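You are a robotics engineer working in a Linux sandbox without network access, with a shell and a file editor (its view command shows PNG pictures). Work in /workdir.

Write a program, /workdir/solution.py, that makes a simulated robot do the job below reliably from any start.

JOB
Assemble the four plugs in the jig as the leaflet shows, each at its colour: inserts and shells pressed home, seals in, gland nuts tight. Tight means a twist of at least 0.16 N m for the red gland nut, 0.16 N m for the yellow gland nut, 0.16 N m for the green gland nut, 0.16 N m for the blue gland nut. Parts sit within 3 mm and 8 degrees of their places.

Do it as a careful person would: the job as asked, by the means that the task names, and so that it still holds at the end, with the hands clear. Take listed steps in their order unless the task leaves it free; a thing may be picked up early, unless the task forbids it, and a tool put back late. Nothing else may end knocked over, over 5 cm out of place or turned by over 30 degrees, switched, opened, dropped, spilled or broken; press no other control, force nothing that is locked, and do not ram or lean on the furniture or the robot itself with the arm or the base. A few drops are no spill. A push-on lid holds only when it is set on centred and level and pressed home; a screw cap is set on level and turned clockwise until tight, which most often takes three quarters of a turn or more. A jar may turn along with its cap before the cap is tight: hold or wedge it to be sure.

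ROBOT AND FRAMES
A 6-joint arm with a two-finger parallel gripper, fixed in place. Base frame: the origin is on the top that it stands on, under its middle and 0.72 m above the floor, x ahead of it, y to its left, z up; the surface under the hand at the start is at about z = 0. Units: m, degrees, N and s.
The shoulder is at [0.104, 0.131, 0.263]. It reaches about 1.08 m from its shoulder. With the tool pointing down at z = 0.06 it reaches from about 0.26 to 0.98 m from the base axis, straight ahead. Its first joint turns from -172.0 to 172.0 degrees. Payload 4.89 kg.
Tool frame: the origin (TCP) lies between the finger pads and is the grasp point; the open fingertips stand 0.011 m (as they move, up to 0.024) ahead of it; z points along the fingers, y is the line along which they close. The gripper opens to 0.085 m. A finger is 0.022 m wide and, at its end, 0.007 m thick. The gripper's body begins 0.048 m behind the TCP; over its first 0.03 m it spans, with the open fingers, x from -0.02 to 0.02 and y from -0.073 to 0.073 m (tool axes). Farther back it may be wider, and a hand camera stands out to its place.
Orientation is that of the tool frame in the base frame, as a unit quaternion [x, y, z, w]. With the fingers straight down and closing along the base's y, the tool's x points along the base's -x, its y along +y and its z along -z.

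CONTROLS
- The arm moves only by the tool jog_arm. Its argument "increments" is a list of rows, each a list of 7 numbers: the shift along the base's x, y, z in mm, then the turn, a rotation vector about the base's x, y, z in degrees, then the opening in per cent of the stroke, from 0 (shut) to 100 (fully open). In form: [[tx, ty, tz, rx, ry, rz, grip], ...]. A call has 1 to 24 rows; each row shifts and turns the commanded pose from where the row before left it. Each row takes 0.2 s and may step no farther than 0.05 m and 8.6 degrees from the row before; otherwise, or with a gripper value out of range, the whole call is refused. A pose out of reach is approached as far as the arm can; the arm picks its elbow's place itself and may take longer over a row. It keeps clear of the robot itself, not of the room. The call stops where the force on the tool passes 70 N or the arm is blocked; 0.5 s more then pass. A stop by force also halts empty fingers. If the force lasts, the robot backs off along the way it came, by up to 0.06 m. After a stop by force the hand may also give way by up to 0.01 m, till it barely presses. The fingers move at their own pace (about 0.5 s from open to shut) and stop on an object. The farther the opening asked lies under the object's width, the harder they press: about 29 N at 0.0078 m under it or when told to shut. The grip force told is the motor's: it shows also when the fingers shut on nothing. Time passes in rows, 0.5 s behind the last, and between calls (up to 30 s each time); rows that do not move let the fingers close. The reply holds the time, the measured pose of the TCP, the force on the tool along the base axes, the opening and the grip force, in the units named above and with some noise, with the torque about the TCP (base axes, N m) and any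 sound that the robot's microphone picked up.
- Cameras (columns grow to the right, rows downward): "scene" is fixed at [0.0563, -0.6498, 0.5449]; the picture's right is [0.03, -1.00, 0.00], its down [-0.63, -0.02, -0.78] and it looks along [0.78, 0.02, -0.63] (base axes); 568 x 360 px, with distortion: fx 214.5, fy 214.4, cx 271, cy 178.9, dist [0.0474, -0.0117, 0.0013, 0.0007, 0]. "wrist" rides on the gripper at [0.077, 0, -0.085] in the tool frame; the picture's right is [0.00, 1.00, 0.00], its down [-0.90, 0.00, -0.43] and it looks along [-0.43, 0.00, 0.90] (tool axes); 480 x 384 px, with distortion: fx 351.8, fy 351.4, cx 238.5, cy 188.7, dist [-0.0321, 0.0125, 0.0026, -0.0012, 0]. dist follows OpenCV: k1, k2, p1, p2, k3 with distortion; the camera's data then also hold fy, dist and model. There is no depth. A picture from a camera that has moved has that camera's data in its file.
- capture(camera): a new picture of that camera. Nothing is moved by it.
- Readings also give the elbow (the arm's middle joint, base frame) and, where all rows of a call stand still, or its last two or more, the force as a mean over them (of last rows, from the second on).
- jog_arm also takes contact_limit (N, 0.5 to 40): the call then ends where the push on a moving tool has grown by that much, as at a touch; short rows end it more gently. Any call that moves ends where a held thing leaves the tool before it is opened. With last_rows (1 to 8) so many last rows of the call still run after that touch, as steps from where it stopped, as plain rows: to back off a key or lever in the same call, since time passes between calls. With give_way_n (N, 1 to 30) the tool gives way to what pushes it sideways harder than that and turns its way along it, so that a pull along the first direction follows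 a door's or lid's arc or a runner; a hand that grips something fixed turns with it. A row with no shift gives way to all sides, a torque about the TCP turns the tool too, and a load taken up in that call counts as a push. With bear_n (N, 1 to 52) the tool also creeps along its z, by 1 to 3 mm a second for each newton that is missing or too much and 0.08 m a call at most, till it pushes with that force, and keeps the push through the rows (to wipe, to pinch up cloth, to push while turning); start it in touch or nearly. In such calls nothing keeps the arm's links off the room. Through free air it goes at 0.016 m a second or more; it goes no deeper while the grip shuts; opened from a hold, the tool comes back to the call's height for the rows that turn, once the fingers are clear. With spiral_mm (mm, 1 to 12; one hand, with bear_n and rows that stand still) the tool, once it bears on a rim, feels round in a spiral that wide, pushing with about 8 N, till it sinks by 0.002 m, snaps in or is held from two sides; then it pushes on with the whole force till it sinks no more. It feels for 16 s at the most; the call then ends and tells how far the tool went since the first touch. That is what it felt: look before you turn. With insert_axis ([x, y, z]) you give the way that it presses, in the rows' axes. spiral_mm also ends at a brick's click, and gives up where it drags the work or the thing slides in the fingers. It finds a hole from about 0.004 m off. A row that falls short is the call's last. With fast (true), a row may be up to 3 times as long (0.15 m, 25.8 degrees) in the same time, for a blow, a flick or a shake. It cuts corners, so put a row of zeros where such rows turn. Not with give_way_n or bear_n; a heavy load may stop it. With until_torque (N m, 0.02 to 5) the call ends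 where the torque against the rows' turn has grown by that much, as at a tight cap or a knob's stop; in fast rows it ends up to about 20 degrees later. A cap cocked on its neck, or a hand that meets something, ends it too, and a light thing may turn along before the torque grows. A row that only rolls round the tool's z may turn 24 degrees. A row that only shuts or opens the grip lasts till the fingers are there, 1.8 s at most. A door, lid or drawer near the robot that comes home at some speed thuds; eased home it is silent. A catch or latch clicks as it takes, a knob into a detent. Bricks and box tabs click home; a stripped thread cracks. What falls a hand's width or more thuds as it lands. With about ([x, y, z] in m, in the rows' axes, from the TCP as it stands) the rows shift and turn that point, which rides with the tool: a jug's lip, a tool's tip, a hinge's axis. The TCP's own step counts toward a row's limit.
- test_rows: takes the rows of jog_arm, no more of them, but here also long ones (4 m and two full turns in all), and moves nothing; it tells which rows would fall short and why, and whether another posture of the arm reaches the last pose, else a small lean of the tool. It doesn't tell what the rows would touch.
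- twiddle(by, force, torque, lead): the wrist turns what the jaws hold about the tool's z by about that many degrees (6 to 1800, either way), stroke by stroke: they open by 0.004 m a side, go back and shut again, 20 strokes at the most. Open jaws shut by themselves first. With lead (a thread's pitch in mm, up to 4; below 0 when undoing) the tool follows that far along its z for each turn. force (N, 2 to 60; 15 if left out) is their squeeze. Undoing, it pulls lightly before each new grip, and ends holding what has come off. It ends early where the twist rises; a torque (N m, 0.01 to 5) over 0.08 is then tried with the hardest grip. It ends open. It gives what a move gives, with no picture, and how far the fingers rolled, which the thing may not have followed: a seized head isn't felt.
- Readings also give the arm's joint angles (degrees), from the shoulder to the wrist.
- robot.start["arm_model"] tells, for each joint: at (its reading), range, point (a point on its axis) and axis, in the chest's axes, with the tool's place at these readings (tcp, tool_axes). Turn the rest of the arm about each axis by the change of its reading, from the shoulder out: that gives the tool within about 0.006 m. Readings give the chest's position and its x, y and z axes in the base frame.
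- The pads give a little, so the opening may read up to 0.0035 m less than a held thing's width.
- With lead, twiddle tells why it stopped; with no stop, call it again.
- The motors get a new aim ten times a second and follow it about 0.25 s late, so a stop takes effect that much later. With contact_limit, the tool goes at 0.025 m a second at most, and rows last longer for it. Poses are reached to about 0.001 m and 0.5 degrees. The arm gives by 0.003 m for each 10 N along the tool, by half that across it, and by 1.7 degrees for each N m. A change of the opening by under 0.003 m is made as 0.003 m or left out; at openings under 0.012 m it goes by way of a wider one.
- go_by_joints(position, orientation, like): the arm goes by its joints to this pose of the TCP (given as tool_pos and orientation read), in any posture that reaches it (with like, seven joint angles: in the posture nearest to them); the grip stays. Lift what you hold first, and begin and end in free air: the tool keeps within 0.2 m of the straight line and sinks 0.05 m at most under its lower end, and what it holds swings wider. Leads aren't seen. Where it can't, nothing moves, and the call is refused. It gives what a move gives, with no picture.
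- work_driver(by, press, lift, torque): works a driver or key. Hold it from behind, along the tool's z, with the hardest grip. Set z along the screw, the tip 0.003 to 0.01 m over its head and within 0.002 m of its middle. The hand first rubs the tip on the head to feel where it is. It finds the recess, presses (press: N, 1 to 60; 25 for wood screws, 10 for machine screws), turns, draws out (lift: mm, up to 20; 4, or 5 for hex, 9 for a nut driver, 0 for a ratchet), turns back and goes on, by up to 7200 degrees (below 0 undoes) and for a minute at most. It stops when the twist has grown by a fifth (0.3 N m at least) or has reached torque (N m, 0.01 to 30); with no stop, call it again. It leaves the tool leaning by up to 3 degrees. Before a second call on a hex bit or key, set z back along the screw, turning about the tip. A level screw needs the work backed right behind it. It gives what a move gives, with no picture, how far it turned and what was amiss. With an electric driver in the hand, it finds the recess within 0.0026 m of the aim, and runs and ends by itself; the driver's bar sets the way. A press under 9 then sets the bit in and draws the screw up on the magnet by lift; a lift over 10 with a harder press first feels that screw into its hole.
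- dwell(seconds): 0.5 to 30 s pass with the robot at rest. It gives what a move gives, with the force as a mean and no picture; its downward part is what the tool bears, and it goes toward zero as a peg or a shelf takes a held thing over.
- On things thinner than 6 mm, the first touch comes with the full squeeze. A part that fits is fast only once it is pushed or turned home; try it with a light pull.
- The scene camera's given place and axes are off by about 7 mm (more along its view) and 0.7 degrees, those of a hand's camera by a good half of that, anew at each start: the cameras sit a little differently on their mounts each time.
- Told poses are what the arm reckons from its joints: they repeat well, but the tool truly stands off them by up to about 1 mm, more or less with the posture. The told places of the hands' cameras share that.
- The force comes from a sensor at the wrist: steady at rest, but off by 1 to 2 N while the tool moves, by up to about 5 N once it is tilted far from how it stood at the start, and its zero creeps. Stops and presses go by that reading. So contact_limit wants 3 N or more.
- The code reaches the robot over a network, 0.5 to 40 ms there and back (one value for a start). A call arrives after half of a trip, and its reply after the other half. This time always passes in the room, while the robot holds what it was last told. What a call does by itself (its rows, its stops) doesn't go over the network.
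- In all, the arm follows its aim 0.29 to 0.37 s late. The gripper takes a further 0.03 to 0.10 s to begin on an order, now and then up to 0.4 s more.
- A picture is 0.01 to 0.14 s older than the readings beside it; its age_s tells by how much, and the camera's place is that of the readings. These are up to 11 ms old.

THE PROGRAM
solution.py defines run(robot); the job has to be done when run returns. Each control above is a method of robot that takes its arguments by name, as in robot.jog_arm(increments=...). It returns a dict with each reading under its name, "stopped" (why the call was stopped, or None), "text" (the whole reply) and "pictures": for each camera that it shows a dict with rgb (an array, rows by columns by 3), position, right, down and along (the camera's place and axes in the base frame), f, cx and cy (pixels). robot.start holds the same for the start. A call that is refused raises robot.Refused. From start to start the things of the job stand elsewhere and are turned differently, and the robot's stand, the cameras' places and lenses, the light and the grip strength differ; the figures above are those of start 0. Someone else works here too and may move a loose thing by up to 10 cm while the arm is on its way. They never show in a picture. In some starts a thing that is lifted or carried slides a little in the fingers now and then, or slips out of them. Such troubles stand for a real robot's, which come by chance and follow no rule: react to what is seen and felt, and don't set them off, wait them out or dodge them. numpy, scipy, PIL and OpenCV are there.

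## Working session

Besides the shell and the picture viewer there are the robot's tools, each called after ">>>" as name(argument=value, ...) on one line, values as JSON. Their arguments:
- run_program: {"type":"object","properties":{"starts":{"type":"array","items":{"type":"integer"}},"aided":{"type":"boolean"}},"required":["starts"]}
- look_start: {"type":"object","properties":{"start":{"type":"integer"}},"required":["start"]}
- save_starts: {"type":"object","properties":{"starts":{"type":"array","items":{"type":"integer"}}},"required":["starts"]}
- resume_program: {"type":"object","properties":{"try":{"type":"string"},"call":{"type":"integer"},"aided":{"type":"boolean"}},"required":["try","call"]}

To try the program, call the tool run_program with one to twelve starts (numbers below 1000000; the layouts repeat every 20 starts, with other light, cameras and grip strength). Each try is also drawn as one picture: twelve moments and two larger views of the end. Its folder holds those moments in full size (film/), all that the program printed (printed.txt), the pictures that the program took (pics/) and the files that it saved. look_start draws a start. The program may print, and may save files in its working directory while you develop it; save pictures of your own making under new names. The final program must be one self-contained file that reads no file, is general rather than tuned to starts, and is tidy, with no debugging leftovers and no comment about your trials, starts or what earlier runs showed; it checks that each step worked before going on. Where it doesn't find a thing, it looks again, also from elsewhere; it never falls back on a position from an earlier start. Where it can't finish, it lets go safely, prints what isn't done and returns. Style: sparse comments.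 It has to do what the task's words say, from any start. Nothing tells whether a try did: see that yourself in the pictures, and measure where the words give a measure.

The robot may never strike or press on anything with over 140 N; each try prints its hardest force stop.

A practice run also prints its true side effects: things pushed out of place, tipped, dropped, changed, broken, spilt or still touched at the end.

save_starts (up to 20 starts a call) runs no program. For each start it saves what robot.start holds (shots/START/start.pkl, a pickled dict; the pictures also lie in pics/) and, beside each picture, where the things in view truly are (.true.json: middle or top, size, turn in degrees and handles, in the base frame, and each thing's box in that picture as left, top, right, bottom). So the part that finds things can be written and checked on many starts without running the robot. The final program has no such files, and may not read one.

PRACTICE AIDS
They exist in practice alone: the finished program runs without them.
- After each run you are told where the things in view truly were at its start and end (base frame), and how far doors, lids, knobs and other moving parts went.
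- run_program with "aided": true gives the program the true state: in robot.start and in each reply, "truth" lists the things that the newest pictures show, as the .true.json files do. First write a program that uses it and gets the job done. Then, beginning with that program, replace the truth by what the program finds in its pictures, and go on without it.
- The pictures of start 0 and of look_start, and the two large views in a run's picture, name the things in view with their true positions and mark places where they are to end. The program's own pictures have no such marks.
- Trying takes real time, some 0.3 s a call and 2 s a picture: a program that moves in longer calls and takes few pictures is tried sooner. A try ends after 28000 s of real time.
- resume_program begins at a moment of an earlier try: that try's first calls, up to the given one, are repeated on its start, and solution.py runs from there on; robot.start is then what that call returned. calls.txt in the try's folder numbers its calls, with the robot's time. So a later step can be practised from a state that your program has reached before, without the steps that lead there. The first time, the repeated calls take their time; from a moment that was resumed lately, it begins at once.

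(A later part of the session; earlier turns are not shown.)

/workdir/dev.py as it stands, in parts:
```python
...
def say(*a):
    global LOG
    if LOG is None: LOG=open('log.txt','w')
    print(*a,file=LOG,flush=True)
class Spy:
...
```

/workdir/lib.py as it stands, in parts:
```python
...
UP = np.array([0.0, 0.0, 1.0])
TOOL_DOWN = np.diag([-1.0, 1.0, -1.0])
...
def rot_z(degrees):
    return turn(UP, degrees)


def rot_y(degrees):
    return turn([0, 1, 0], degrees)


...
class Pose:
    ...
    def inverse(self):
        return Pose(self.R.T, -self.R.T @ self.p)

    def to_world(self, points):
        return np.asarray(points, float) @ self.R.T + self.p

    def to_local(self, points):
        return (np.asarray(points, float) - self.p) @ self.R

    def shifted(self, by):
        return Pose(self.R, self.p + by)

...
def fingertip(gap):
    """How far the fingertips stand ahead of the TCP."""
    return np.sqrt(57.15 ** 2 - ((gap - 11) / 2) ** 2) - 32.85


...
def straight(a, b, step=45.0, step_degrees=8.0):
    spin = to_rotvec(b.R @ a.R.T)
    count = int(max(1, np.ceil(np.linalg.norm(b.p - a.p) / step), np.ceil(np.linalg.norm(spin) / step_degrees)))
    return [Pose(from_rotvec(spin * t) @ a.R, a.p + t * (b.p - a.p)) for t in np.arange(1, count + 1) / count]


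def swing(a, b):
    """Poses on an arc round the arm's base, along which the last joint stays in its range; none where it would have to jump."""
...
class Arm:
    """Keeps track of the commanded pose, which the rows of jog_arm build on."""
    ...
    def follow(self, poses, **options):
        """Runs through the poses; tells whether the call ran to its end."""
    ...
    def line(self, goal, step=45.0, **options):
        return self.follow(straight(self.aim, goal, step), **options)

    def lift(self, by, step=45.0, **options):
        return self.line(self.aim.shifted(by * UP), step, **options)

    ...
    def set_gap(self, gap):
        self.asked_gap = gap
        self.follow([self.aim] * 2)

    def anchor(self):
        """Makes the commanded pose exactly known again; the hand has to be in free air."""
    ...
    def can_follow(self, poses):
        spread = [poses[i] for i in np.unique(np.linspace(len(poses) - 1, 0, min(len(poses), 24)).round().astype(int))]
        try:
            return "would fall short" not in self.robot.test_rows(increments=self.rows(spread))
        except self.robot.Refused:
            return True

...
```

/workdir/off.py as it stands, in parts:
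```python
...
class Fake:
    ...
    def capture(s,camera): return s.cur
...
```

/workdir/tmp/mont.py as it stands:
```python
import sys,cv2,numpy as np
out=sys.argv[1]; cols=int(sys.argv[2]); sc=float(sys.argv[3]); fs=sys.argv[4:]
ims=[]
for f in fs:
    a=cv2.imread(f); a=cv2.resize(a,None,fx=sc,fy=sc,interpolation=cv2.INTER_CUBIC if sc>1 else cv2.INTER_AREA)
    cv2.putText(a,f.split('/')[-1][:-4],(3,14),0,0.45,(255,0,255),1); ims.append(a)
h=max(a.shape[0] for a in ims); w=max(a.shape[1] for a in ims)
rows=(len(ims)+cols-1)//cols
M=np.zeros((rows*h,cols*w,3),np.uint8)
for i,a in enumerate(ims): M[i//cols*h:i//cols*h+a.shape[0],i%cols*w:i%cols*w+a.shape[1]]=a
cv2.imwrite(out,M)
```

>>> run_program(starts=[12,32], aided=true)

```text
start 12: the program ran to its end; ended at 1018 s after 997 calls; force stops 1, the hardest at 82 N; side effects: none; picture: runs/049_start12/film.png
truly, at the start (base frame, m): cord seal middle [0.311, -0.774, 0.009], turned -173.0 degrees; cord seal middle [0.385, -0.721, 0.009], turned -152.0 degrees; cord seal middle [0.422, -0.782, 0.009], turned -56.0 degrees; cord seal middle [0.292, -0.982, 0.009], turned 34.0 degrees; red pin insert middle [0.274, -0.223, 0.027], turned -89.0 degrees; red plug shell middle [0.16, -0.811, 0.022], turned -54.0 degrees; red gland nut middle [0.318, -0.357, 0.011], turned -61.0 degrees; yellow pin insert middle [0.208, -0.202, 0.028], turned 94.0 degrees; yellow plug shell middle [0.254, -0.93, 0.022], turned -116.0 degrees; yellow gland nut middle [0.405, -0.425, 0.011], turned -88.0 degrees; green pin insert middle [0.274, -0.289, 0.027], turned -89.0 degrees; green plug shell middle [0.163, -0.714, 0.022], turned -36.0 degrees; green gland nut middle [0.416, -0.338, 0.011],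 turned -100.0 degrees; blue pin insert middle [0.229, -0.37, 0.022], turned 47.0 degrees; blue plug shell middle [0.335, -0.825, 0.022], turned -85.0 degrees; blue gland nut middle [0.508, -0.293, 0.011], turned 88.0 degrees
truly, at the end (base frame, m): cord seal middle [0.311, -0.774, 0.009], turned -173.0 degrees; cord seal middle [0.385, -0.721, 0.009], turned -152.0 degrees; cord seal middle [0.422, -0.782, 0.009], turned -56.0 degrees; cord seal middle [0.292, -0.982, 0.009], turned 34.0 degrees; red pin insert middle [0.26, -0.459, 0.029], turned -90.0 degrees; red plug shell middle [0.16, -0.811, 0.022], turned -54.0 degrees; red gland nut middle [0.318, -0.357, 0.011], turned -61.0 degrees; yellow pin insert middle [0.159, -0.632, 0.027], turned -58.0 degrees; yellow plug shell middle [0.254, -0.93, 0.022], turned -116.0 degrees; yellow gland nut middle [0.405, -0.425, 0.011], turned -88.0 degrees; green pin insert middle [0.26, -0.607, 0.029], turned -91.0 degrees; green plug shell middle [0.163, -0.714, 0.022], turned -36.0 degrees; green gland nut middle [0.416, -0.338, 0.011], turned -100.0 degrees; blue pin insert middle [0.26, -0.681, 0.029], turned 90.0 degrees; blue plug shell middle [0.335, -0.825, 0.022], turned -85.0 degrees; blue gland nut middle [0.508, -0.293, 0.011], turned 88.0 degrees
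Trouble: the yellow insert is wedged in the block, which has no free way to the jig.
Trouble: the yellow insert is wedged in the block, which has no free way to the jig.
Trouble: the block did not come up against the jig.
Trouble: the yellow insert does not go into its slot.
Trouble: the arm was stopped on its way: stopped in row 7: the force on the tool passed its limit at 82 N (the readings are from after the stop); the commanded pose is now the measured one.
Trouble: the yellow insert does not go in.
Trouble: the yellow insert does not go in.
Trouble: the yellow insert does not go in.
red plug: assembled
yellow plug: not done: insert
green plug: assembled
blue plug: assembled

start 32: the program ran to its end; ended at 577 s after 490 calls; force stops 0; side effects: none; picture: runs/049_start32/film.png
truly, at the start (base frame, m): cord seal middle [0.311, -0.774, 0.009], turned -173.0 degrees; cord seal middle [0.385, -0.721, 0.009], turned -152.0 degrees; cord seal middle [0.422, -0.782, 0.009], turned -56.0 degrees; cord seal middle [0.292, -0.982, 0.009], turned 34.0 degrees; red pin insert middle [0.274, -0.223, 0.027], turned -89.0 degrees; red plug shell middle [0.16, -0.811, 0.022], turned -54.0 degrees; red gland nut middle [0.318, -0.357, 0.011], turned -61.0 degrees; yellow pin insert middle [0.208, -0.202, 0.028], turned 94.0 degrees; yellow plug shell middle [0.254, -0.93, 0.022], turned -116.0 degrees; yellow gland nut middle [0.405, -0.425, 0.011], turned -88.0 degrees; green pin insert middle [0.274, -0.289, 0.027], turned -89.0 degrees; green plug shell middle [0.163, -0.714, 0.022], turned -36.0 degrees; green gland nut middle [0.416, -0.338, 0.011], turned -100.0 degrees; blue pin insert middle [0.229, -0.37, 0.022], turned 47.0 degrees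; blue plug shell middle [0.335, -0.825, 0.022], turned -85.0 degrees; blue gland nut middle [0.508, -0.293, 0.011], turned 88.0 degrees
truly, at the end (base frame, m): cord seal middle [0.311, -0.774, 0.009], turned -173.0 degrees; cord seal middle [0.385, -0.721, 0.009], turned -152.0 degrees; cord seal middle [0.422, -0.782, 0.009], turned -56.0 degrees; cord seal middle [0.292, -0.982, 0.009], turned 34.0 degrees; red pin insert middle [0.26, -0.459, 0.029], turned -90.0 degrees; red plug shell middle [0.16, -0.811, 0.022], turned -54.0 degrees; red gland nut middle [0.318, -0.357, 0.011], turned -61.0 degrees; yellow pin insert middle [0.15, -0.539, 0.041], turned -141.0 degrees; yellow plug shell middle [0.254, -0.93, 0.022], turned -116.0 degrees; yellow gland nut middle [0.405, -0.425, 0.011], turned -88.0 degrees; green pin insert middle [0.26, -0.607, 0.029], turned -91.0 degrees; green plug shell middle [0.163, -0.714, 0.022], turned -36.0 degrees; green gland nut middle [0.416, -0.338, 0.011], turned -100.0 degrees; blue pin insert middle [0.26, -0.681, 0.029], turned 90.0 degrees; blue plug shell middle [0.335, -0.825, 0.022], turned -85.0 degrees; blue gland nut middle [0.508, -0.293, 0.011], turned 88.0 degrees
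Trouble: the yellow insert is wedged in the block, which has no free way to the jig.
Trouble: the yellow insert is wedged in the block, which has no free way to the jig.
Trouble: the block did not come up against the jig.
Trouble: the block did not come up against the jig.
Trouble: the yellow insert does not go into its slot.
Trouble: operands could not be broadcast together with shapes (0,) (3,) .
Trouble: the arm was stopped on its way: stopped in row 10: the held thing left the tool; the commanded pose is now the measured one.
Trouble: the fingers met something on the way to the yellow insert.
red plug: assembled
yellow plug: not done: insert
green plug: assembled
blue plug: assembled
```

```bash
cd /workdir; f=runs/049_start12/log.txt; n=$(grep -n ">> free" $f | sed -n 3p | cut -d: -f1); sed -n "$((n-8)),$((n+110))p" $f | grep -v "capture" | cut -c1-260
```

```text
== located yellow insert <208.5 -203.2 29.3 tilt 0.2 x@93> err [ 0.5 -1.2  1.3] true tilt 0 dyaw -0.1
>> reach yellow insert . call 201
203 t=258 jog 7  [ 208.8 -203.3   85.6] F [-0.5, -0.5, 1.4] T [0.01, -0.14, -0.05] gap 43.5 0.0 j6 149.0 
<< reach <208.7 -203.4 58.9 tilt 160.2 x@-42>
>> has_moved yellow insert . call 205
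== hover yellow insert 0.79 err [ 0.5 -1.2  1.3] true tilt 0 dyaw -0.1
<< has_moved False
>> free <208.7 -203.4 58.9 tilt 160.2 x@-42> call 205
>> plan <208.7 -203.4 58.9 tilt 160.2 x@-42> call 205
<< plan (., <163.1 -389.8 11.8 tilt 0.0 x@-0>, .)
207 t=260 jog 3 {'contact_limit': 6} [ 208.7 -202.8   59.3] F [-0.2, -0.9, 1.3] T [0.06, -0.1, -0.05] gap 43.5 0.1 j6 148.9 
208 t=262 jog 2  [ 208.7 -202.8   59.5] F [-0.9, -0.1, 1.2] T [-0.01, -0.17, -0.06] gap 30.8 30.2 j6 149.0 
209 t=263 jog 23 {'contact_limit': 8} [ 207.2 -205.1   59.3] F [-0.6, -1.2, 1.4] T [-0.03, -0.05, -0.09] gap 30.8 30.6 j6 148.0 stopped in row 1: the force on the tool changed by as much as was asked; the commanded pose now lies on the row's line, as far along
!! free the block did not come up against the jig
!! move_on the block did not come up against the jig
!! install the block did not come up against the jig
PRINT Trouble: the block did not come up against the jig.
>> recover call 209
210 t=265 jog 2 {'contact_limit': 10} [ 207.4 -204.2   74.1] F [-0.1, -0.7, -0.7] T [0.07, -0.05, -0.06] gap 30.8 30.3 j6 147.9 
>> put_away call 210
212 t=268 jog 13  [ 159.8 -509.7   82.2] F [-0.1, -1.0, 1.5] T [0.06, -0.07, -0.05] gap 19.7 0.1 j6 136.0 heard: thud / stopped in row 13: the held thing left the tool; the commanded pose is now the measured one
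!! put_away the arm was stopped on its way: stopped in row 13: the held thing left the tool; the commanded pose is now the measured one
213 t=270 jog 2  [ 159.8 -509.6   82.1] F [-0.5, -1.0, 1.8] T [0.06, -0.14, -0.06] gap 27.5 0.0 j6 136.0 
214 t=273 jog 6 {'contact_limit': 12} [ 159.9 -509.5  136.4] F [0.0, -0.9, 1.3] T [0.06, -0.05, -0.06] gap 27.5 0.0 j6 136.0 
>> install insert yellow call 214
>> take call 214
216 t=274 jog 5  [ 201.7 -456.2  274.1] F [-0.5, 0.0, 0.6] T [0.01, -0.08, -0.01] gap 85.3 0.0 j6 151.6 
217 t=275 go_ 0  [ 201.7 -456.2  273.9] F [-0.1, -0.2, 0.5] T [0.04, -0.02, -0.01] gap 85.3 0.1 j6 151.6 
220 t=278 jog 9  [ 288.  -252.4  273.1] F [0.3, -0.3, -0.1] T [0.05, 0.03, -0.01] gap 85.3 0.1 j6 110.8 
223 t=282 jog 12  [452.5 -89.9 258.4] F [-0.3, 0.0, -0.4] T [-0.01, -0.06, 0.01] gap 85.3 0.1 j6 64.0 
226 t=284 jog 9  [ 416.  -367.9  273.6] F [0.3, 0.3, 0.4] T [-0.03, 0.05, 0.0] gap 85.3 0.0 j6 -31.6 
229 t=288 jog 10  [ 388.7 -722.8  273.2] F [0.2, 0.0, 0.1] T [0.01, 0.03, -0.01] gap 85.3 0.1 j6 -60.7 
232 t=290 jog 7  [ 212.3 -881.5  168.5] F [1.2, 0.1, -0.1] T [0.05, 0.13, -0.04] gap 85.3 0.1 j6 -82.8 
235 t=295 jog 17  [ 268.4 -863.5  258.4] F [-0.4, 0.1, -0.2] T [-0.03, -0.06, -0.01] gap 85.3 0.0 j6 51.9 
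238 t=297 jog 7  [ 131.4 -675.8  273.4] F [0.3, 0.0, 0.1] T [0.01, 0.04, -0.02] gap 85.3 0.1 j6 -5.5 
>> move_on yellow insert yellow call 239
>> locate yellow insert call 239
240 test_rows short: row 7 (row 7: the arm would meet the robot's body; short by 0.007 m and 0.0 degrees; no clear posture reaches the last pose from here; it does with the tool turned by [0.0, 15.0, -1.0] degrees about t
241 test_rows short: row 7 (row 7: the arm would meet the robot's body; short by 0.007 m and 0.0 degrees; no clear posture reaches the last pose from here; it does with the tool turned by [0.0, 15.0, -1.0] degrees about t
242 test_rows short: row 7 (row 7: the arm would meet the robot's body; short by 0.007 m and 0.0 degrees; no clear posture reaches the last pose from here; it does with the tool turned by [0.0, 15.0, -1.0] degrees about t
243 test_rows short: row 7 (row 7: the arm would meet the robot's body; short by 0.008 m and 0.0 degrees; no clear posture reaches the last pose from here; it does with the tool turned by [-4.0, 14.0, -1.0] degrees about 
244 test_rows short: row 7 (row 7: the arm would meet the robot's body; short by 0.008 m and 0.0 degrees; no clear posture reaches the last pose from here; it does with the tool turned by [-4.0, 14.0, -1.0] degrees about 
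245 test_rows short: row 7 (row 7: the arm would meet the robot's body; short by 0.008 m and 0.0 degrees; no clear posture reaches the last pose from here; it does with the tool turned by [-4.0, 14.0, -1.0] degrees about 
246 test_rows short: row 7 (row 7: the arm would meet the robot's body; short by 0.007 m and 0.0 degrees; no clear posture reaches the last pose from here; it does with the tool turned by [4.0, 14.0, -1.0] degrees about t
247 test_rows short: row 7 (row 7: the arm would meet the robot's body; short by 0.007 m and 0.0 degrees; no clear posture reaches the last pose from here; it does with the tool turned by [4.0, 14.0, -1.0] degrees about t
248 test_rows short: row 7 (row 7: the arm would meet the robot's body; short by 0.007 m and 0.0 degrees; no clear posture reaches the last pose from here; it does with the tool turned by [4.0, 14.0, -1.0] degrees about t
249 test_rows short: row 7 (row 7: the arm would meet the robot's body; short by 0.008 m and 1.0 degrees; no clear posture reaches the last pose from here; it does with the tool turned by [-7.0, 13.0, -1.0] degrees about 
250 test_rows short: row 7 (row 7: the arm would meet the robot's body; short by 0.008 m and 1.0 degrees; no clear posture reaches the last pose from here; it does with the tool turned by [-7.0, 13.0, -1.0] degrees about 
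251 test_rows short: row 7 (row 7: the arm would meet the robot's body; short by 0.008 m and 1.0 degrees; no clear posture reaches the last pose from here; it does with the tool turned by [-7.0, 13.0, -1.0] degrees about 
252 test_rows short: row 7 (row 7: the arm would meet the robot's body; short by 0.006 m and 1.0 degrees; no clear posture reaches the last pose from here; it does with the tool turned by [7.0, 13.0, -1.0] degrees about t
253 test_rows short: row 7 (row 7: the arm would meet the robot's body; short by 0.006 m and 1.0 degrees; no clear posture reaches the last pose from here; it does with the tool turned by [7.0, 13.0, -1.0] degrees about t
254 test_rows short: row 7 (row 7: the arm would meet the robot's body; short by 0.006 m and 1.0 degrees; no clear posture reaches the last pose from here; it does with the tool turned by [7.0, 13.0, -1.0] degrees about t
255 test_rows short: row 7 (row 7: the arm would meet the robot's body; short by 0.006 m and 1.0 degrees; no clear posture reaches the last pose from here; it does with the tool turned by [11.0, 11.0, -1.0] degrees about 
256 test_rows short: row 7 (row 7: the arm would meet the robot's body; short by 0.006 m and 1.0 degrees; no clear posture reaches the last pose from here; it does with the tool turned by [11.0, 11.0, -1.0] degrees about 
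257 test_rows short: row 7 (row 7: the arm would meet the robot's body; short by 0.006 m and 1.0 degrees; no clear posture reaches the last pose from here; it does with the tool turned by [11.0, 11.0, -1.0] degrees about 
259 t=303 jog 9  [  76.5 -394.5  124. ] F [-0.4, 0.0, 0.8] T [0.02, -0.1, 0.0] gap 85.3 0.1 j6 47.5 
262 t=306 jog 11  [  85.3 -418.1  121.2] F [-0.4, -0.7, 1.2] T [0.03, -0.11, -0.06] gap 85.3 0.0 j6 131.4 
== located yellow insert <66.8 -398.7 28.1 tilt 1.2 x@137> err [-0.2 -0.7  1.1] true tilt 1 dyaw -0.6
>> reach yellow insert . call 263
265 t=310 jog 4  [  62.7 -397.7   83.4] F [-0.3, -0.5, 0.4] T [0.06, -0.07, -0.02] gap 42.9 0.1 j6 104.0 
<< reach <63.4 -397.5 57.4 tilt 170.5 x@-27>
>> has_moved yellow insert . call 267
== hover yellow insert 0.83 err [-0.2 -0.7  1.1] true tilt 1 dyaw -0.6
<< has_moved False
>> free <63.4 -397.5 57.4 tilt 170.5 x@-27> call 267
>> plan <63.4 -397.5 57.4 tilt 170.5 x@-27> call 267
<< plan (., <163.0 -463.1 11.9 tilt 0.0 x@-0>, .)
269 t=312 jog 3 {'contact_limit': 6} [  63.1 -397.6   56.2] F [-0.2, -0.3, 1.1] T [0.02, -0.09, -0.01] gap 42.9 0.1 j6 104.1 
270 t=314 jog 2  [  63.2 -397.5   56.3] F [-0.1, -0.1, 0.3] T [0.02, -0.04, 0.04] gap 30.8 30.3 j6 104.0 
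271 t=319 jog 10 {'contact_limit': 8} [  95.9 -497.3   56.3] F [0.1, -0.2, 0.2] T [0.03, -0.08, -0.04] gap 30.5 30.5 j6 71.6 
272 t=320 jog 13 {'contact_limit': 4} [ 101.1 -497.6   56.3] F [0.9, 0.7, 1.2] T [0.07, -0.08, -0.03] gap 30.5 30.2 j6 72.2 stopped in row 5: the force on the tool changed by as much as was asked; the commanded pose now lies on the row's line, as far along as 
>> twist_out . . call 272
273 t=326 jog 24  [ 101.8 -497.3   57. ] F [-0.3, -0.3, 0.3] T [-0.04, -0.01, -0.03] gap 30.5 30.5 j6 68.8 
   TRUTH (array([ 105., -495.,   28.]), -179.0, 1)
275 t=331 jog 24  [ 102.3 -497.5   57.7] F [0.3, -0.2, 0.2] T [-0.04, -0.12, -0.08] gap 30.5 29.7 j6 68.7 
   TRUTH (array([ 106., -496.,   28.]), -179.0, 1)
277 t=337 jog 24  [ 103.3 -498.3   59. ] F [-2.4, -1.2, -0.5] T [-0.05, -0.04, -0.18] gap 30.5 30.0 j6 69.3 
   TRUTH (array([ 106., -497.,   30.]), -179.0, 2)
279 t=342 jog 24  [ 103.3 -497.8   60.2] F [-2.8, -0.6, -0.4] T [-0.04, -0.12, -0.17] gap 30.5 29.8 j6 69.3 
   TRUTH (array([ 106., -496.,   31.]), -179.0, 2)
281 t=348 jog 24  [ 103.2 -498.    61.2] F [-2.7, -1.2, -0.1] T [-0.06, -0.05, -0.18] gap 30.5 30.4 j6 69.3 
   TRUTH (array([ 106., -496.,   32.]), -179.0, 2)
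283 t=354 jog 24  [ 104.  -497.7   62.1] F [-1.9, -1.2, -0.3] T [-0.06, -0.09, -0.18] gap 30.5 30.1 j6 69.5 
   TRUTH (array([ 107., -496.,   33.]), -179.0, 3)
<< twist_out <101.2 -497.6 57.4 tilt 170.5 x@15>
285 t=355 jog 3  [ 112.  -495.6   83. ] F [-29.6, 4.9, 8.2] T [0.34, 0.55, -0.05] gap 30.8 30.2 j6 70.9 
   TRUTH (array([ 111., -494.,   54.]), -179.0, 14)
287 t=356 jog 10 {'contact_limit': 3} [ 112.  -495.9   82.4] F [-2.6, 0.8, 0.3] T [-0.09, -0.12, -0.05] gap 30.8 29.8 j6 70.8 stopped in row 3: the force on the tool changed by as much as was asked; the commanded pose now lies on the row's line, as far along a
   TRUTH (array([ 111., -495.,   53.]), -179.0, 14)
289 t=357 jog 1  [ 112.  -495.8   86.8] F [0.0, 0.1, -2.0] T [-0.04, 0.02, -0.02] gap 30.8 29.6 j6 70.8 
   TRUTH (array([ 111., -495.,   58.]), -179.0, 15)
291 t=358 jog 1  [ 112.  -496.7   82.9] F [-7.0, 1.2, 3.2] T [0.08, -0.05, 0.0] gap 30.8 30.2 j6 70.9 
   TRUTH (array([ 111., -495.,   54.]), -179.0, 14)
293 t=359 jog 10 {'contact_limit': 3} [ 110.6 -496.5   78.7] F [-5.4, 1.0, -0.4] T [0.02, 0.13, -0.02] gap 30.5 30.5 j6 70.9 stopped in row 4: the force on the tool changed by as much as was asked; the commanded pose now lies on the row's line, as far along as
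   TRUTH (array([ 110., -495.,   50.]), -179.0, 11)
295 t=360 jog 1  [ 112.4 -495.6   82.9] F [-4.2, 0.5, -1.4] T [0.09, 0.13, -0.09] gap 30.5 30.2 j6 71.2 
```

```bash
cd /workdir; cat > solution.py <<'E'
import sys; sys.path.insert(0,'/workdir')
from lib import *
from dev import *
def run(robot):
    spy=Spy(robot)
    st=dict(robot.start); st['pictures']=spy.capture(camera='wrist')['pictures']; spy.start=st
    arm=Arm(spy); rest=np.zeros(4)
    def truth(tag):
        r=spy.capture(camera='wrist'); T={t['name']:t for t in r['truth']}; t=T.get('yellow pin insert'); b=T.get('slotted block')
        cv2.imwrite(f'e_{spy.n:03d}.jpg',r['pictures']['wrist']['rgb'][:,:,::-1])
        load=arm.load-rest; c=np.array(t['centre'])*1000
        tw=load[3]-np.cross(c-arm.pose.p,load[:3])[2]/1000
        say('TRUTH',spy.n,tag,c,t['yaw'],t['tilt'],'block',b and (np.array(b['centre'])*1000,b['yaw'],b['tilt']),'F',load[:3],'tw %.2f'%tw,'gap',round(arm.gap,1)); return t
    t=truth('start'); c=np.array(t['centre'])*1000
    R1=rot_z(355)@TOOL_DOWN@rot_y(22)
    contact=np.array([0,0,fingertip(31)-3.2]); tool=Pose(R1,c+9*UP-R1@contact)
    arm.asked_gap=42
    arm.follow(swing(arm.aim,tool.shifted(30*UP))); arm.anchor(); arm.line(tool,10,contact_limit=5); rest=arm.load
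    arm.set_gap(20); truth('gripped')
    arm.lift(2); truth('lifted')
    home=Pose(rot_z(1),[241,-256,12]); berth=Pose(rot_z(90),[162.5,-420,12]); inward=np.array([1.,0,0])
    grasp=home.inverse()@arm.aim; inh=arm.aim.to_local(c+2*UP)
    mid=Pose(rot_z(45),[150,-350,12])
    way=straight(home,mid,10,4)+straight(mid,berth.shifted(-10*inward),10,4)
    say(arm.can_follow([p@grasp for p in way]))
    arm.follow([p@grasp for p in way],contact_limit=15); truth('near'); rest=arm.load-[0,0,-0.9,0]
    arm.line(arm.aim.shifted(25*inward),2,contact_limit=8); truth('touch')
    start=arm.aim; pivot=start.to_world(inh); advance=0
    def pose(psi,rise):
        R=rot_z(psi); return Pose(R@start.R,pivot+R@(start.p-pivot)+advance*inward+rise*UP)
    for k in range(6):
        advance+=np.clip((7+(arm.load-rest)[:3]@inward)/8,-1,1); arm.follow([pose(0,0)]*2); truth(f'adv {advance:.1f}')
    for psi in (3,6,3,0,-3,-6,-9,-6,-3,0,3,6):
        arm.follow([pose(psi,1)]*2); truth(f'psi {psi}')
    for rise in range(2,26):
        advance+=np.clip((7+(arm.load-rest)[:3]@inward)/8,-1,1)
        if advance>12: break
        arm.follow([pose(-2+6*s,rise) for s in [0,-1,-1,0,1,1]*4]); truth(f'rise {rise} adv {advance:.1f}')
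E
```

```text
(no output)
```

>>> resume_program(try="049_start12", call=204, aided=true)

```text
start 12: the program ran to its end; ended at 342 s after 68 calls; force stops 0; side effects: site yellow insert is still touched; picture: runs/050_start12/film.png
truly, at the start (base frame, m): cord seal middle [0.311, -0.774, 0.009], turned -173.0 degrees; cord seal middle [0.385, -0.721, 0.009], turned -152.0 degrees; cord seal middle [0.422, -0.782, 0.009], turned -56.0 degrees; cord seal middle [0.292, -0.982, 0.009], turned 34.0 degrees; red pin insert middle [0.274, -0.223, 0.027], turned -89.0 degrees; red plug shell middle [0.16, -0.811, 0.022], turned -54.0 degrees; red gland nut middle [0.318, -0.357, 0.011], turned -61.0 degrees; yellow pin insert middle [0.208, -0.202, 0.028], turned 94.0 degrees; yellow plug shell middle [0.254, -0.93, 0.022], turned -116.0 degrees; yellow gland nut middle [0.405, -0.425, 0.011], turned -88.0 degrees; green pin insert middle [0.274, -0.289, 0.027], turned -89.0 degrees; green plug shell middle [0.163, -0.714, 0.022], turned -36.0 degrees; green gland nut middle [0.416, -0.338, 0.011], turned -100.0 degrees; blue pin insert middle [0.229, -0.37, 0.022], turned 47.0 degrees; blue plug shell middle [0.335, -0.825, 0.022], turned -85.0 degrees; blue gland nut middle [0.508, -0.293, 0.011], turned 88.0 degrees
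truly, at the end (base frame, m): cord seal middle [0.311, -0.774, 0.009], turned -173.0 degrees; cord seal middle [0.385, -0.721, 0.009], turned -152.0 degrees; cord seal middle [0.422, -0.782, 0.009], turned -56.0 degrees; cord seal middle [0.292, -0.982, 0.009], turned 34.0 degrees; red pin insert middle [0.26, -0.459, 0.029], turned -89.0 degrees; red plug shell middle [0.16, -0.811, 0.022], turned -54.0 degrees; red gland nut middle [0.318, -0.357, 0.011], turned -61.0 degrees; yellow pin insert middle [0.193, -0.253, 0.039], turned 115.0 degrees; yellow plug shell middle [0.254, -0.93, 0.022], turned -116.0 degrees; yellow gland nut middle [0.405, -0.425, 0.011], turned -88.0 degrees; green pin insert middle [0.26, -0.607, 0.029], turned -91.0 degrees; green plug shell middle [0.163, -0.714, 0.022], turned -36.0 degrees; green gland nut middle [0.416, -0.338, 0.011], turned -100.0 degrees; blue pin insert middle [0.26, -0.681, 0.029], turned 90.0 degrees; blue plug shell middle [0.335, -0.825, 0.022], turned -85.0 degrees; blue gland nut middle [0.508, -0.293, 0.011], turned 88.0 degrees
```

```bash
cd /workdir; d=$(ls -d runs/* | tail -1); grep "TRUTH\|stopped\|short\|^True\|^False" $d/log.txt | cut -c1-220
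```

```text
TRUTH 2 start [ 208. -202.   28.] 93.0 0 block None F [-0.3 -0.3  1.4] tw -0.04 gap 43.5
TRUTH 8 gripped [ 208. -201.   28.] 93.0 1 block None F [-0.1 -0.5 -0.5] tw -0.03 gap 30.8
TRUTH 10 lifted [ 208. -201.   29.] 93.0 1 block None F [ 1.   0.6 -3. ] tw 0.03 gap 30.8
11 test_rows short: row 6, 7, 8, 9, 10, 11, 12, 13, 14, 15, 16, 17, 18, 19, 20, 21 (row 6: the arm would meet the robot's body; short by 0.006 m and 1.0 degrees; another posture of the arm reaches the last pose)
False
12 t=273 jog 24 {'contact_limit': 15} [ 164.2 -250.    57.4] F [-0.8, -0.2, -1.1] T [0.1, -0.1, -0.04] gap 30.8 29.6 j6 -88.6 out of reach, approached as far as the arm can: row 6 (row 6: the arm would meet the robot's b
13 t=274 jog 2 {'contact_limit': 15} [ 164.4 -250.8   57.8] F [-0.4, -0.2, -1.6] T [0.13, -0.03, -0.03] gap 30.8 29.9 j6 -89.6 out of reach, approached as far as the arm can: row 1 (row 1: the arm would meet the robot's 
TRUTH 14 near [ 157. -252.   30.] 111.0 1 block None F [ 0.5  0.4 -2.8] tw 0.02 gap 30.8
TRUTH 16 touch [ 182. -252.   30.] 111.0 1 block None F [-0.5 -0.1 -1. ] tw -0.00 gap 30.8
TRUTH 18 adv 0.8 [ 183. -252.   30.] 111.0 1 block None F [-0.7 -0.1 -0.5] tw -0.02 gap 30.8
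TRUTH 20 adv 1.6 [ 184. -252.   30.] 111.0 1 block None F [-0.4 -0.1 -0.8] tw -0.00 gap 30.8
TRUTH 22 adv 2.4 [ 185. -253.   30.] 111.0 1 block None F [-0.8 -0.3  0.1] tw -0.02 gap 30.8
TRUTH 24 adv 3.2 [ 186. -253.   30.] 111.0 1 block None F [-0.9 -0.5 -0.7] tw -0.02 gap 30.8
TRUTH 26 adv 4.0 [ 186. -252.   30.] 111.0 1 block None F [-1.1 -0.3  0. ] tw -0.02 gap 30.8
TRUTH 28 adv 4.7 [ 186. -252.   30.] 111.0 1 block None F [-0.9 -0.4 -0.3] tw -0.02 gap 30.8
TRUTH 30 psi 3 [ 186. -252.   31.] 114.0 1 block None F [-0.2 -0.5 -1.5] tw -0.04 gap 30.8
TRUTH 32 psi 6 [ 186. -253.   31.] 117.0 1 block None F [-0.5 -0.3 -0.6] tw -0.02 gap 30.8
TRUTH 34 psi 3 [ 186. -253.   31.] 114.0 1 block None F [-0.5  0.1 -0.4] tw 0.04 gap 30.8
TRUTH 36 psi 0 [ 186. -252.   31.] 111.0 1 block None F [ 0.  -0.2 -0.7] tw -0.01 gap 30.8
TRUTH 38 psi -3 [ 188. -252.   31.] 108.0 1 block None F [-0.2  0.  -0.2] tw 0.02 gap 30.5
TRUTH 40 psi -6 [ 187. -252.   31.] 105.0 1 block None F [ 0.1 -0.3 -0.8] tw -0.02 gap 30.5
TRUTH 42 psi -9 [ 188. -252.   31.] 102.0 1 block None F [-0.4 -0.1 -0.4] tw -0.01 gap 30.5
TRUTH 44 psi -6 [ 188. -252.   31.] 105.0 1 block None F [-0.6 -0.4  0.3] tw -0.06 gap 30.5
TRUTH 46 psi -3 [ 188. -252.   31.] 108.0 1 block None F [-0.1 -0.4  0.2] tw -0.06 gap 30.5
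TRUTH 48 psi 0 [ 187. -253.   31.] 111.0 1 block None F [-0.4 -0.9 -0.7] tw -0.08 gap 30.5
TRUTH 50 psi 3 [ 186. -253.   31.] 114.0 2 block None F [-0.4  0.  -0.6] tw -0.01 gap 30.5
TRUTH 52 psi 6 [ 186. -253.   31.] 117.0 2 block None F [-0.2 -0.2 -0.6] tw -0.01 gap 30.5
TRUTH 54 rise 2 adv 5.5 [ 187. -253.   32.] 115.0 2 block None F [-0.2 -0.2 -1.2] tw -0.02 gap 30.5
TRUTH 56 rise 3 adv 6.4 [ 188. -253.   33.] 115.0 2 block None F [-0.3  0.  -0.8] tw 0.01 gap 30.5
TRUTH 58 rise 4 adv 7.2 [ 189. -253.   34.] 115.0 2 block None F [-0.3 -0.2 -1.2] tw -0.02 gap 30.5
TRUTH 60 rise 5 adv 8.1 [ 190. -253.   35.] 115.0 2 block None F [-0.3  0.  -0.9] tw 0.00 gap 30.5
TRUTH 62 rise 6 adv 8.9 [ 191. -253.   36.] 115.0 1 block None F [-0.8 -0.2 -1.5] tw -0.01 gap 30.5
TRUTH 64 rise 7 adv 9.7 [ 192. -253.   37.] 115.0 1 block None F [-0.5  0.4 -1.1] tw 0.01 gap 30.5
TRUTH 66 rise 8 adv 10.5 [ 192. -253.   38.] 115.0 1 block None F [ 0.2 -0.3 -1.3] tw -0.01 gap 30.5
TRUTH 68 rise 9 adv 11.4 [ 193. -253.   39.] 115.0 1 block None F [-0.5  0.1 -1.2] tw 0.02 gap 30.5
```

```bash
cd /workdir; python - <<'E'
s=open('solution.py').read()
s=s.replace("berth=Pose(rot_z(90),[162.5,-420,12]); inward=np.array([1.,0,0])","berth=Pose(rot_z(0),[271,-360,12]); inward=np.array([0,-1.,0])")
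s=s.replace("mid=Pose(rot_z(45),[150,-350,12])","mid=Pose(rot_z(0),[241,-345,12])")
s=s.replace("say(arm.can_follow([p@grasp for p in way]))","assert arm.can_follow([p@grasp for p in way])")
s=s.replace("-[0,0,-0.9,0]","*[1,1,0,1]+rest*[0,0,1,0]")
open('solution.py','w').write(s)
E
```

```text
(no output)
```

>>> resume_program(try="049_start12", call=204, aided=true)

```text
start 12: the program ran to its end; ended at 431 s after 99 calls; force stops 0; side effects: site yellow insert is still touched; picture: runs/051_start12/film.png
truly, at the start (base frame, m): cord seal middle [0.311, -0.774, 0.009], turned -173.0 degrees; cord seal middle [0.385, -0.721, 0.009], turned -152.0 degrees; cord seal middle [0.422, -0.782, 0.009], turned -56.0 degrees; cord seal middle [0.292, -0.982, 0.009], turned 34.0 degrees; red pin insert middle [0.274, -0.223, 0.027], turned -89.0 degrees; red plug shell middle [0.16, -0.811, 0.022], turned -54.0 degrees; red gland nut middle [0.318, -0.357, 0.011], turned -61.0 degrees; yellow pin insert middle [0.208, -0.202, 0.028], turned 94.0 degrees; yellow plug shell middle [0.254, -0.93, 0.022], turned -116.0 degrees; yellow gland nut middle [0.405, -0.425, 0.011], turned -88.0 degrees; green pin insert middle [0.274, -0.289, 0.027], turned -89.0 degrees; green plug shell middle [0.163, -0.714, 0.022], turned -36.0 degrees; green gland nut middle [0.416, -0.338, 0.011], turned -100.0 degrees; blue pin insert middle [0.229, -0.37, 0.022], turned 47.0 degrees; blue plug shell middle [0.335, -0.825, 0.022], turned -85.0 degrees; blue gland nut middle [0.508, -0.293, 0.011], turned 88.0 degrees
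truly, at the end (base frame, m): cord seal middle [0.311, -0.774, 0.009], turned -173.0 degrees; cord seal middle [0.385, -0.721, 0.009], turned -152.0 degrees; cord seal middle [0.422, -0.782, 0.009], turned -56.0 degrees; cord seal middle [0.292, -0.982, 0.009], turned 34.0 degrees; red pin insert middle [0.26, -0.459, 0.029], turned -89.0 degrees; red plug shell middle [0.16, -0.811, 0.022], turned -54.0 degrees; red gland nut middle [0.349, -0.359, 0.011], turned -49.0 degrees; yellow pin insert middle [0.237, -0.306, 0.053], turned 96.0 degrees; yellow plug shell middle [0.254, -0.93, 0.022], turned -116.0 degrees; yellow gland nut middle [0.405, -0.425, 0.011], turned -88.0 degrees; green pin insert middle [0.26, -0.607, 0.029], turned -91.0 degrees; green plug shell middle [0.163, -0.714, 0.022], turned -36.0 degrees; green gland nut middle [0.416, -0.338, 0.011], turned -100.0 degrees; blue pin insert middle [0.26, -0.681, 0.029], turned 90.0 degrees; blue plug shell middle [0.335, -0.825, 0.022], turned -85.0 degrees; blue gland nut middle [0.508, -0.293, 0.011], turned 88.0 degrees
```

```bash
cd /workdir; d=$(ls -d runs/* | tail -1); grep "TRUTH\|stopped\|short\|^True\|^False" $d/log.txt | cut -c1-160 | sed 's/block None//'
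```

```text
TRUTH 2 start [ 208. -202.   28.] 93.0 0  F [-0.3 -0.3  1.4] tw -0.04 gap 43.5
TRUTH 8 gripped [ 208. -202.   28.] 93.0 0  F [ 0.2 -0.1  1.3] tw -0.02 gap 30.8
TRUTH 10 lifted [ 208. -202.   29.] 93.0 0  F [ 0.2  0.3 -2.7] tw 0.02 gap 30.8
TRUTH 13 near [ 239. -294.   29.] 92.0 1  F [-0.5  0.1 -1.8] tw -0.04 gap 30.8
14 t=278 jog 13 {'contact_limit': 8} [ 246.3 -306.9   56.4] F [-0.5, 1.0, -0.7] T [0.12, -0.13, -0.07] gap 30.8 30.3 j6 -59.7 stopped in row 9: the force on the
TRUTH 15 touch [ 238. -306.   28.] 92.0 1  F [ 0.8  1.6 -1.8] tw 0.05 gap 30.8
TRUTH 17 adv 0.7 [ 239. -306.   29.] 92.0 1  F [ 1.1  3.4 -1.7] tw 0.05 gap 30.8
TRUTH 19 adv 1.1 [ 239. -306.   29.] 92.0 1  F [ 0.9  3.  -1.7] tw 0.02 gap 30.8
TRUTH 21 adv 1.6 [ 239. -306.   29.] 92.0 1  F [ 0.8  5.9 -1.5] tw 0.02 gap 30.8
TRUTH 23 adv 1.8 [ 239. -306.   29.] 92.0 1  F [ 1.2  5.7 -1.5] tw 0.03 gap 30.8
TRUTH 25 adv 1.9 [ 239. -306.   29.] 92.0 1  F [ 1.   5.7 -1.3] tw 0.03 gap 30.8
TRUTH 27 adv 2.1 [ 239. -306.   29.] 92.0 1  F [ 1.   5.8 -1.5] tw 0.04 gap 30.8
TRUTH 29 psi 3 [ 238. -306.   29.] 95.0 1  F [-0.1  6.7 -2.1] tw -0.17 gap 30.8
TRUTH 31 psi 6 [ 237. -305.   29.] 97.0 1  F [-1.2  7.3 -1.4] tw -0.24 gap 30.8
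TRUTH 33 psi 3 [ 239. -306.   30.] 95.0 1  F [ 2.2  7.4 -2.4] tw 0.10 gap 30.8
TRUTH 35 psi 0 [ 239. -306.   30.] 93.0 1  F [ 2.1  5.5 -2. ] tw 0.14 gap 30.8
TRUTH 37 psi -3 [ 239. -306.   30.] 90.0 1  F [-0.4  5.9 -2.4] tw 0.18 gap 30.5
TRUTH 39 psi -6 [ 238. -306.   30.] 87.0 1  F [-0.4  6.3 -2. ] tw 0.24 gap 30.5
TRUTH 41 psi -9 [ 239. -306.   30.] 85.0 1  F [ 0.1  6.7 -1.2] tw 0.31 gap 30.5
TRUTH 43 psi -6 [ 239. -306.   30.] 88.0 1  F [-0.3  5.8 -1.1] tw -0.10 gap 30.5
TRUTH 45 psi -3 [ 239. -306.   30.] 91.0 1  F [ 0.3  6.1 -1.2] tw -0.09 gap 30.5
TRUTH 47 psi 0 [ 238. -306.   30.] 93.0 1  F [-0.1  6.1 -1.4] tw -0.18 gap 30.5
TRUTH 49 psi 3 [ 238. -306.   30.] 96.0 1  F [-1.4  7.5 -0.6] tw -0.24 gap 30.5
TRUTH 51 psi 6 [ 237. -306.   30.] 97.0 1  F [-1.6  7.4 -1.3] tw -0.30 gap 30.5
TRUTH 53 rise 2 adv 2.0 [ 238. -306.   31.] 96.0 1  F [-1.5  5.7 -1.8] tw -0.30 gap 30.5
TRUTH 55 rise 3 adv 2.2 [ 238. -306.   31.] 96.0 2  F [-1.2  7.6 -1.1] tw -0.24 gap 30.5
TRUTH 57 rise 4 adv 2.1 [ 237. -306.   32.] 96.0 2  F [-1.6  6.1 -2. ] tw -0.24 gap 30.5
TRUTH 59 rise 5 adv 2.2 [ 237. -305.   33.] 97.0 3  F [-1.2  6.9 -1.4] tw -0.27 gap 30.5
TRUTH 61 rise 6 adv 2.3 [ 237. -306.   34.] 96.0 3  F [-1.7  7.3 -1.2] tw -0.27 gap 30.5
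TRUTH 63 rise 7 adv 2.2 [ 237. -306.   35.] 96.0 3  F [-1.5  6.9 -1.5] tw -0.24 gap 30.5
TRUTH 65 rise 8 adv 2.2 [ 237. -306.   36.] 96.0 3  F [-1.2  6.6 -1.8] tw -0.24 gap 30.5
TRUTH 67 rise 9 adv 2.3 [ 237. -306.   37.] 96.0 4  F [-1.2  7.  -1.4] tw -0.25 gap 30.5
TRUTH 69 rise 10 adv 2.3 [ 237. -306.   38.] 96.0 4  F [-1.3  7.  -2.1] tw -0.27 gap 30.5
TRUTH 71 rise 11 adv 2.3 [ 237. -306.   39.] 96.0 4  F [-1.1  6.7 -1.1] tw -0.24 gap 30.5
TRUTH 73 rise 12 adv 2.3 [ 237. -306.   40.] 96.0 5  F [-1.3  7.3 -0.9] tw -0.25 gap 30.5
TRUTH 75 rise 13 adv 2.3 [ 238. -306.   41.] 96.0 5  F [-1.1  6.7 -1.7] tw -0.24 gap 30.5
TRUTH 77 rise 14 adv 2.3 [ 237. -306.   42.] 96.0 5  F [-1.1  5.7 -1.5] tw -0.22 gap 30.5
TRUTH 79 rise 15 adv 2.5 [ 237. -306.   43.] 96.0 6  F [-0.8  6.8 -1.7] tw -0.19 gap 30.5
TRUTH 81 rise 16 adv 2.5 [ 237. -306.   44.] 96.0 6  F [-0.5  7.9 -1.8] tw -0.16 gap 30.5
TRUTH 83 rise 17 adv 2.4 [ 237. -306.   45.] 96.0 6  F [-1.4  6.  -1.5] tw -0.32 gap 30.5
TRUTH 85 rise 18 adv 2.5 [ 237. -306.   46.] 96.0 7  F [-1.2  7.4 -1.8] tw -0.23 gap 30.5
TRUTH 87 rise 19 adv 2.5 [ 237. -306.   47.] 96.0 7  F [-0.9  7.6 -0.9] tw -0.17 gap 30.5
TRUTH 89 rise 20 adv 2.4 [ 237. -306.   48.] 96.0 7  F [-1.   6.8 -1.7] tw -0.14 gap 30.5
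TRUTH 91 rise 21 adv 2.4 [ 237. -306.   49.] 96.0 8  F [-1.3  6.6 -1.4] tw -0.22 gap 30.5
TRUTH 93 rise 22 adv 2.5 [ 238. -306.   50.] 96.0 8  F [-0.7  6.  -1.1] tw -0.19 gap 30.5
TRUTH 95 rise 23 adv 2.6 [ 237. -306.   51.] 96.0 8  F [-1.1  5.6 -1.2] tw -0.22 gap 30.5
TRUTH 97 rise 24 adv 2.8 [ 237. -306.   52.] 96.0 8  F [-0.4  6.2 -0.8] tw -0.18 gap 30.5
TRUTH 99 rise 25 adv 2.9 [ 237. -306.   53.] 96.0 9  F [-1.   4.5 -1.8] tw -0.18 gap 30.5
```

```bash
cd /workdir; python - <<'E'
s=open('solution.py').read()
a=s.index("    for k in range(6):")
s=s[:a]+'''    for k in range(100):
        rise=min(2+0.35*k,22)
        advance+=np.clip((7+(arm.load-rest)[:3]@inward)/8,-1,1)
        if advance>7: break
        arm.follow([pose(-1.5+7*s,rise) for s in [0,-1,-1,0,1,1]*4])
        if k%4==0 or advance>3.5: truth(f'rise {rise:.1f} adv {advance:.1f}')
    arm.follow([pose(-1.5,rise+5)]*2); truth('end')
'''
open('solution.py','w').write(s)
E
```

```text
(no output)
```

>>> resume_program(try="049_start12", call=204, aided=true)

```text
start 12: the program ran to its end; ended at 671 s after 110 calls; force stops 0; side effects: none; picture: runs/052_start12/film.png
truly, at the start (base frame, m): cord seal middle [0.311, -0.774, 0.009], turned -173.0 degrees; cord seal middle [0.385, -0.721, 0.009], turned -152.0 degrees; cord seal middle [0.422, -0.782, 0.009], turned -56.0 degrees; cord seal middle [0.292, -0.982, 0.009], turned 34.0 degrees; red pin insert middle [0.274, -0.223, 0.027], turned -89.0 degrees; red plug shell middle [0.16, -0.811, 0.022], turned -54.0 degrees; red gland nut middle [0.318, -0.357, 0.011], turned -61.0 degrees; yellow pin insert middle [0.208, -0.202, 0.028], turned 94.0 degrees; yellow plug shell middle [0.254, -0.93, 0.022],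 turned -116.0 degrees; yellow gland nut middle [0.405, -0.425, 0.011], turned -88.0 degrees; green pin insert middle [0.274, -0.289, 0.027], turned -89.0 degrees; green plug shell middle [0.163, -0.714, 0.022], turned -36.0 degrees; green gland nut middle [0.416, -0.338, 0.011], turned -100.0 degrees; blue pin insert middle [0.229, -0.37, 0.022], turned 47.0 degrees; blue plug shell middle [0.335, -0.825, 0.022], turned -85.0 degrees; blue gland nut middle [0.508, -0.293, 0.011], turned 88.0 degrees
truly, at the end (base frame, m): cord seal middle [0.311, -0.774, 0.009], turned -173.0 degrees; cord seal middle [0.385, -0.721, 0.009], turned -152.0 degrees; cord seal middle [0.422, -0.782, 0.009], turned -56.0 degrees; cord seal middle [0.292, -0.982, 0.009], turned 34.0 degrees; red pin insert middle [0.26, -0.459, 0.029], turned -89.0 degrees; red plug shell middle [0.16, -0.811, 0.022], turned -54.0 degrees; red gland nut middle [0.352, -0.358, 0.011], turned -48.0 degrees; yellow pin insert middle [0.227, -0.305, 0.036], turned 87.0 degrees; yellow plug shell middle [0.254, -0.93, 0.022], turned -116.0 degrees; yellow gland nut middle [0.405, -0.425, 0.011], turned -88.0 degrees; green pin insert middle [0.26, -0.607, 0.029], turned -91.0 degrees; green plug shell middle [0.163, -0.714, 0.022], turned -36.0 degrees; green gland nut middle [0.416, -0.338, 0.011], turned -100.0 degrees; blue pin insert middle [0.26, -0.681, 0.029], turned 90.0 degrees; blue plug shell middle [0.335, -0.825, 0.022], turned -85.0 degrees; blue gland nut middle [0.508, -0.293, 0.011], turned 88.0 degrees
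```

```bash
cd /workdir; d=$(ls -d runs/* | tail -1); grep "TRUTH\|stopped\|short\|heard" $d/log.txt | cut -c1-160 | sed 's/block None//'; ls $d/e_*.jpg | wc -l; python tmp/mont.py tmp/a.png 4 0.6 $(ls $d/e_*.jpg | awk 'NR==6||NR==10||NR==14||NR==16') $(ls $d/e_*.jpg | tail -4)
```

```text
TRUTH 2 start [ 208. -202.   28.] 93.0 0  F [-0.3 -0.3  1.4] tw -0.04 gap 43.5
TRUTH 8 gripped [ 208. -201.   28.] 93.0 1  F [-0.1 -0.5 -0.5] tw -0.03 gap 30.8
TRUTH 10 lifted [ 208. -201.   29.] 93.0 1  F [ 0.5  0.5 -2.7] tw 0.01 gap 30.8
TRUTH 13 near [ 239. -294.   29.] 92.0 1  F [ 0.3  0.  -2.8] tw -0.02 gap 30.8
14 t=278 jog 13 {'contact_limit': 8} [ 246.2 -307.    57.1] F [-0.3, 0.8, -0.3] T [-0.01, -0.15, -0.08] gap 30.8 29.9 j6 -60.0 stopped in row 10: the force on t
TRUTH 15 touch [ 239. -306.   29.] 92.0 2  F [ 0.3  1.4 -1.5] tw 0.00 gap 30.8
TRUTH 17 rise 2.0 adv 0.7 [ 239. -305.   31.] 99.0 1  F [-2.2  5.7 -1.3] tw -0.29 gap 30.5
TRUTH 22 rise 3.4 adv 1.4 [ 237. -306.   32.] 97.0 3  F [-2.2  6.5 -1.6] tw -0.29 gap 30.5
TRUTH 27 rise 4.8 adv 1.7 [ 237. -306.   33.] 97.0 3  F [-2.4  6.1 -1.5] tw -0.36 gap 30.5
TRUTH 32 rise 6.2 adv 1.7 [ 237. -306.   34.] 97.0 3  F [-1.9  6.8 -1.5] tw -0.28 gap 30.5
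TRUTH 37 rise 7.6 adv 1.8 [ 236. -306.   35.] 97.0 3  F [-2.5  7.1 -1.6] tw -0.30 gap 30.5
TRUTH 42 rise 9.0 adv 1.9 [ 236. -306.   36.] 97.0 4  F [-2.4  7.1 -0.6] tw -0.34 gap 30.5
TRUTH 47 rise 10.4 adv 1.9 [ 236. -306.   37.] 98.0 5  F [-0.9  7.3 -1.9] tw -0.22 gap 30.5
TRUTH 52 rise 11.8 adv 1.7 [ 236. -306.   38.] 98.0 5  F [-2.   6.  -1.2] tw -0.26 gap 30.5
TRUTH 57 rise 13.2 adv 1.8 [ 236. -306.   39.] 98.0 6  F [-2.   6.9 -1.2] tw -0.28 gap 30.5
TRUTH 62 rise 14.6 adv 2.1 [ 236. -306.   40.] 97.0 7  F [-2.9  7.4 -0.7] tw -0.32 gap 30.5
TRUTH 67 rise 16.0 adv 1.9 [ 236. -306.   41.] 98.0 7  F [-2.2  7.2 -0.9] tw -0.26 gap 30.5
TRUTH 72 rise 17.4 adv 1.9 [ 235. -306.   42.] 98.0 7  F [-1.4  8.2 -1. ] tw -0.23 gap 30.5
TRUTH 77 rise 18.8 adv 2.1 [ 236. -306.   44.] 98.0 8  F [-2.4  6.4 -1.6] tw -0.31 gap 30.5
TRUTH 82 rise 20.2 adv 2.4 [ 235. -307.   45.] 98.0 9  F [-2.3  6.7 -0.7] tw -0.33 gap 30.5
TRUTH 87 rise 21.6 adv 2.3 [ 235. -306.   45.] 98.0 10  F [-2.2  6.4 -0.8] tw -0.27 gap 30.5
TRUTH 92 rise 22.0 adv 2.1 [ 235. -306.   46.] 98.0 8  F [-1.4  8.4 -0.3] tw -0.23 gap 30.5
TRUTH 97 rise 22.0 adv 2.1 [ 229. -307.   40.] 88.0 5  F [-0.6  7.1 -0.4] tw 0.00 gap 25.1
99 t=643 jog 24  [ 246.5 -310.    77.2] F [0.4, -0.6, 2.2] T [0.11, -0.17, -0.1] gap 18.9 0.1 j6 -61.3 stopped in row 5: the held thing left the tool; the comma
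TRUTH 102 rise 22.0 adv 3.7 [ 227. -305.   36.] 87.0 3  F [-0.2  0.3  0. ] tw 0.04 gap 18.9
TRUTH 104 rise 22.0 adv 4.6 [ 227. -305.   36.] 87.0 3  F [-0.1  0.2  0. ] tw 0.01 gap 18.9
TRUTH 106 rise 22.0 adv 5.4 [ 227. -305.   36.] 87.0 3  F [-0.3  0.4 -0.2] tw 0.04 gap 18.9
TRUTH 108 rise 22.0 adv 6.3 [ 227. -305.   36.] 87.0 3  F [-0.1  0.3  0.1] tw 0.05 gap 18.9
TRUTH 110 end [ 227. -305.   36.] 87.0 3  F [-0.2  0.4 -0.1] tw 0.04 gap 18.9
27
```

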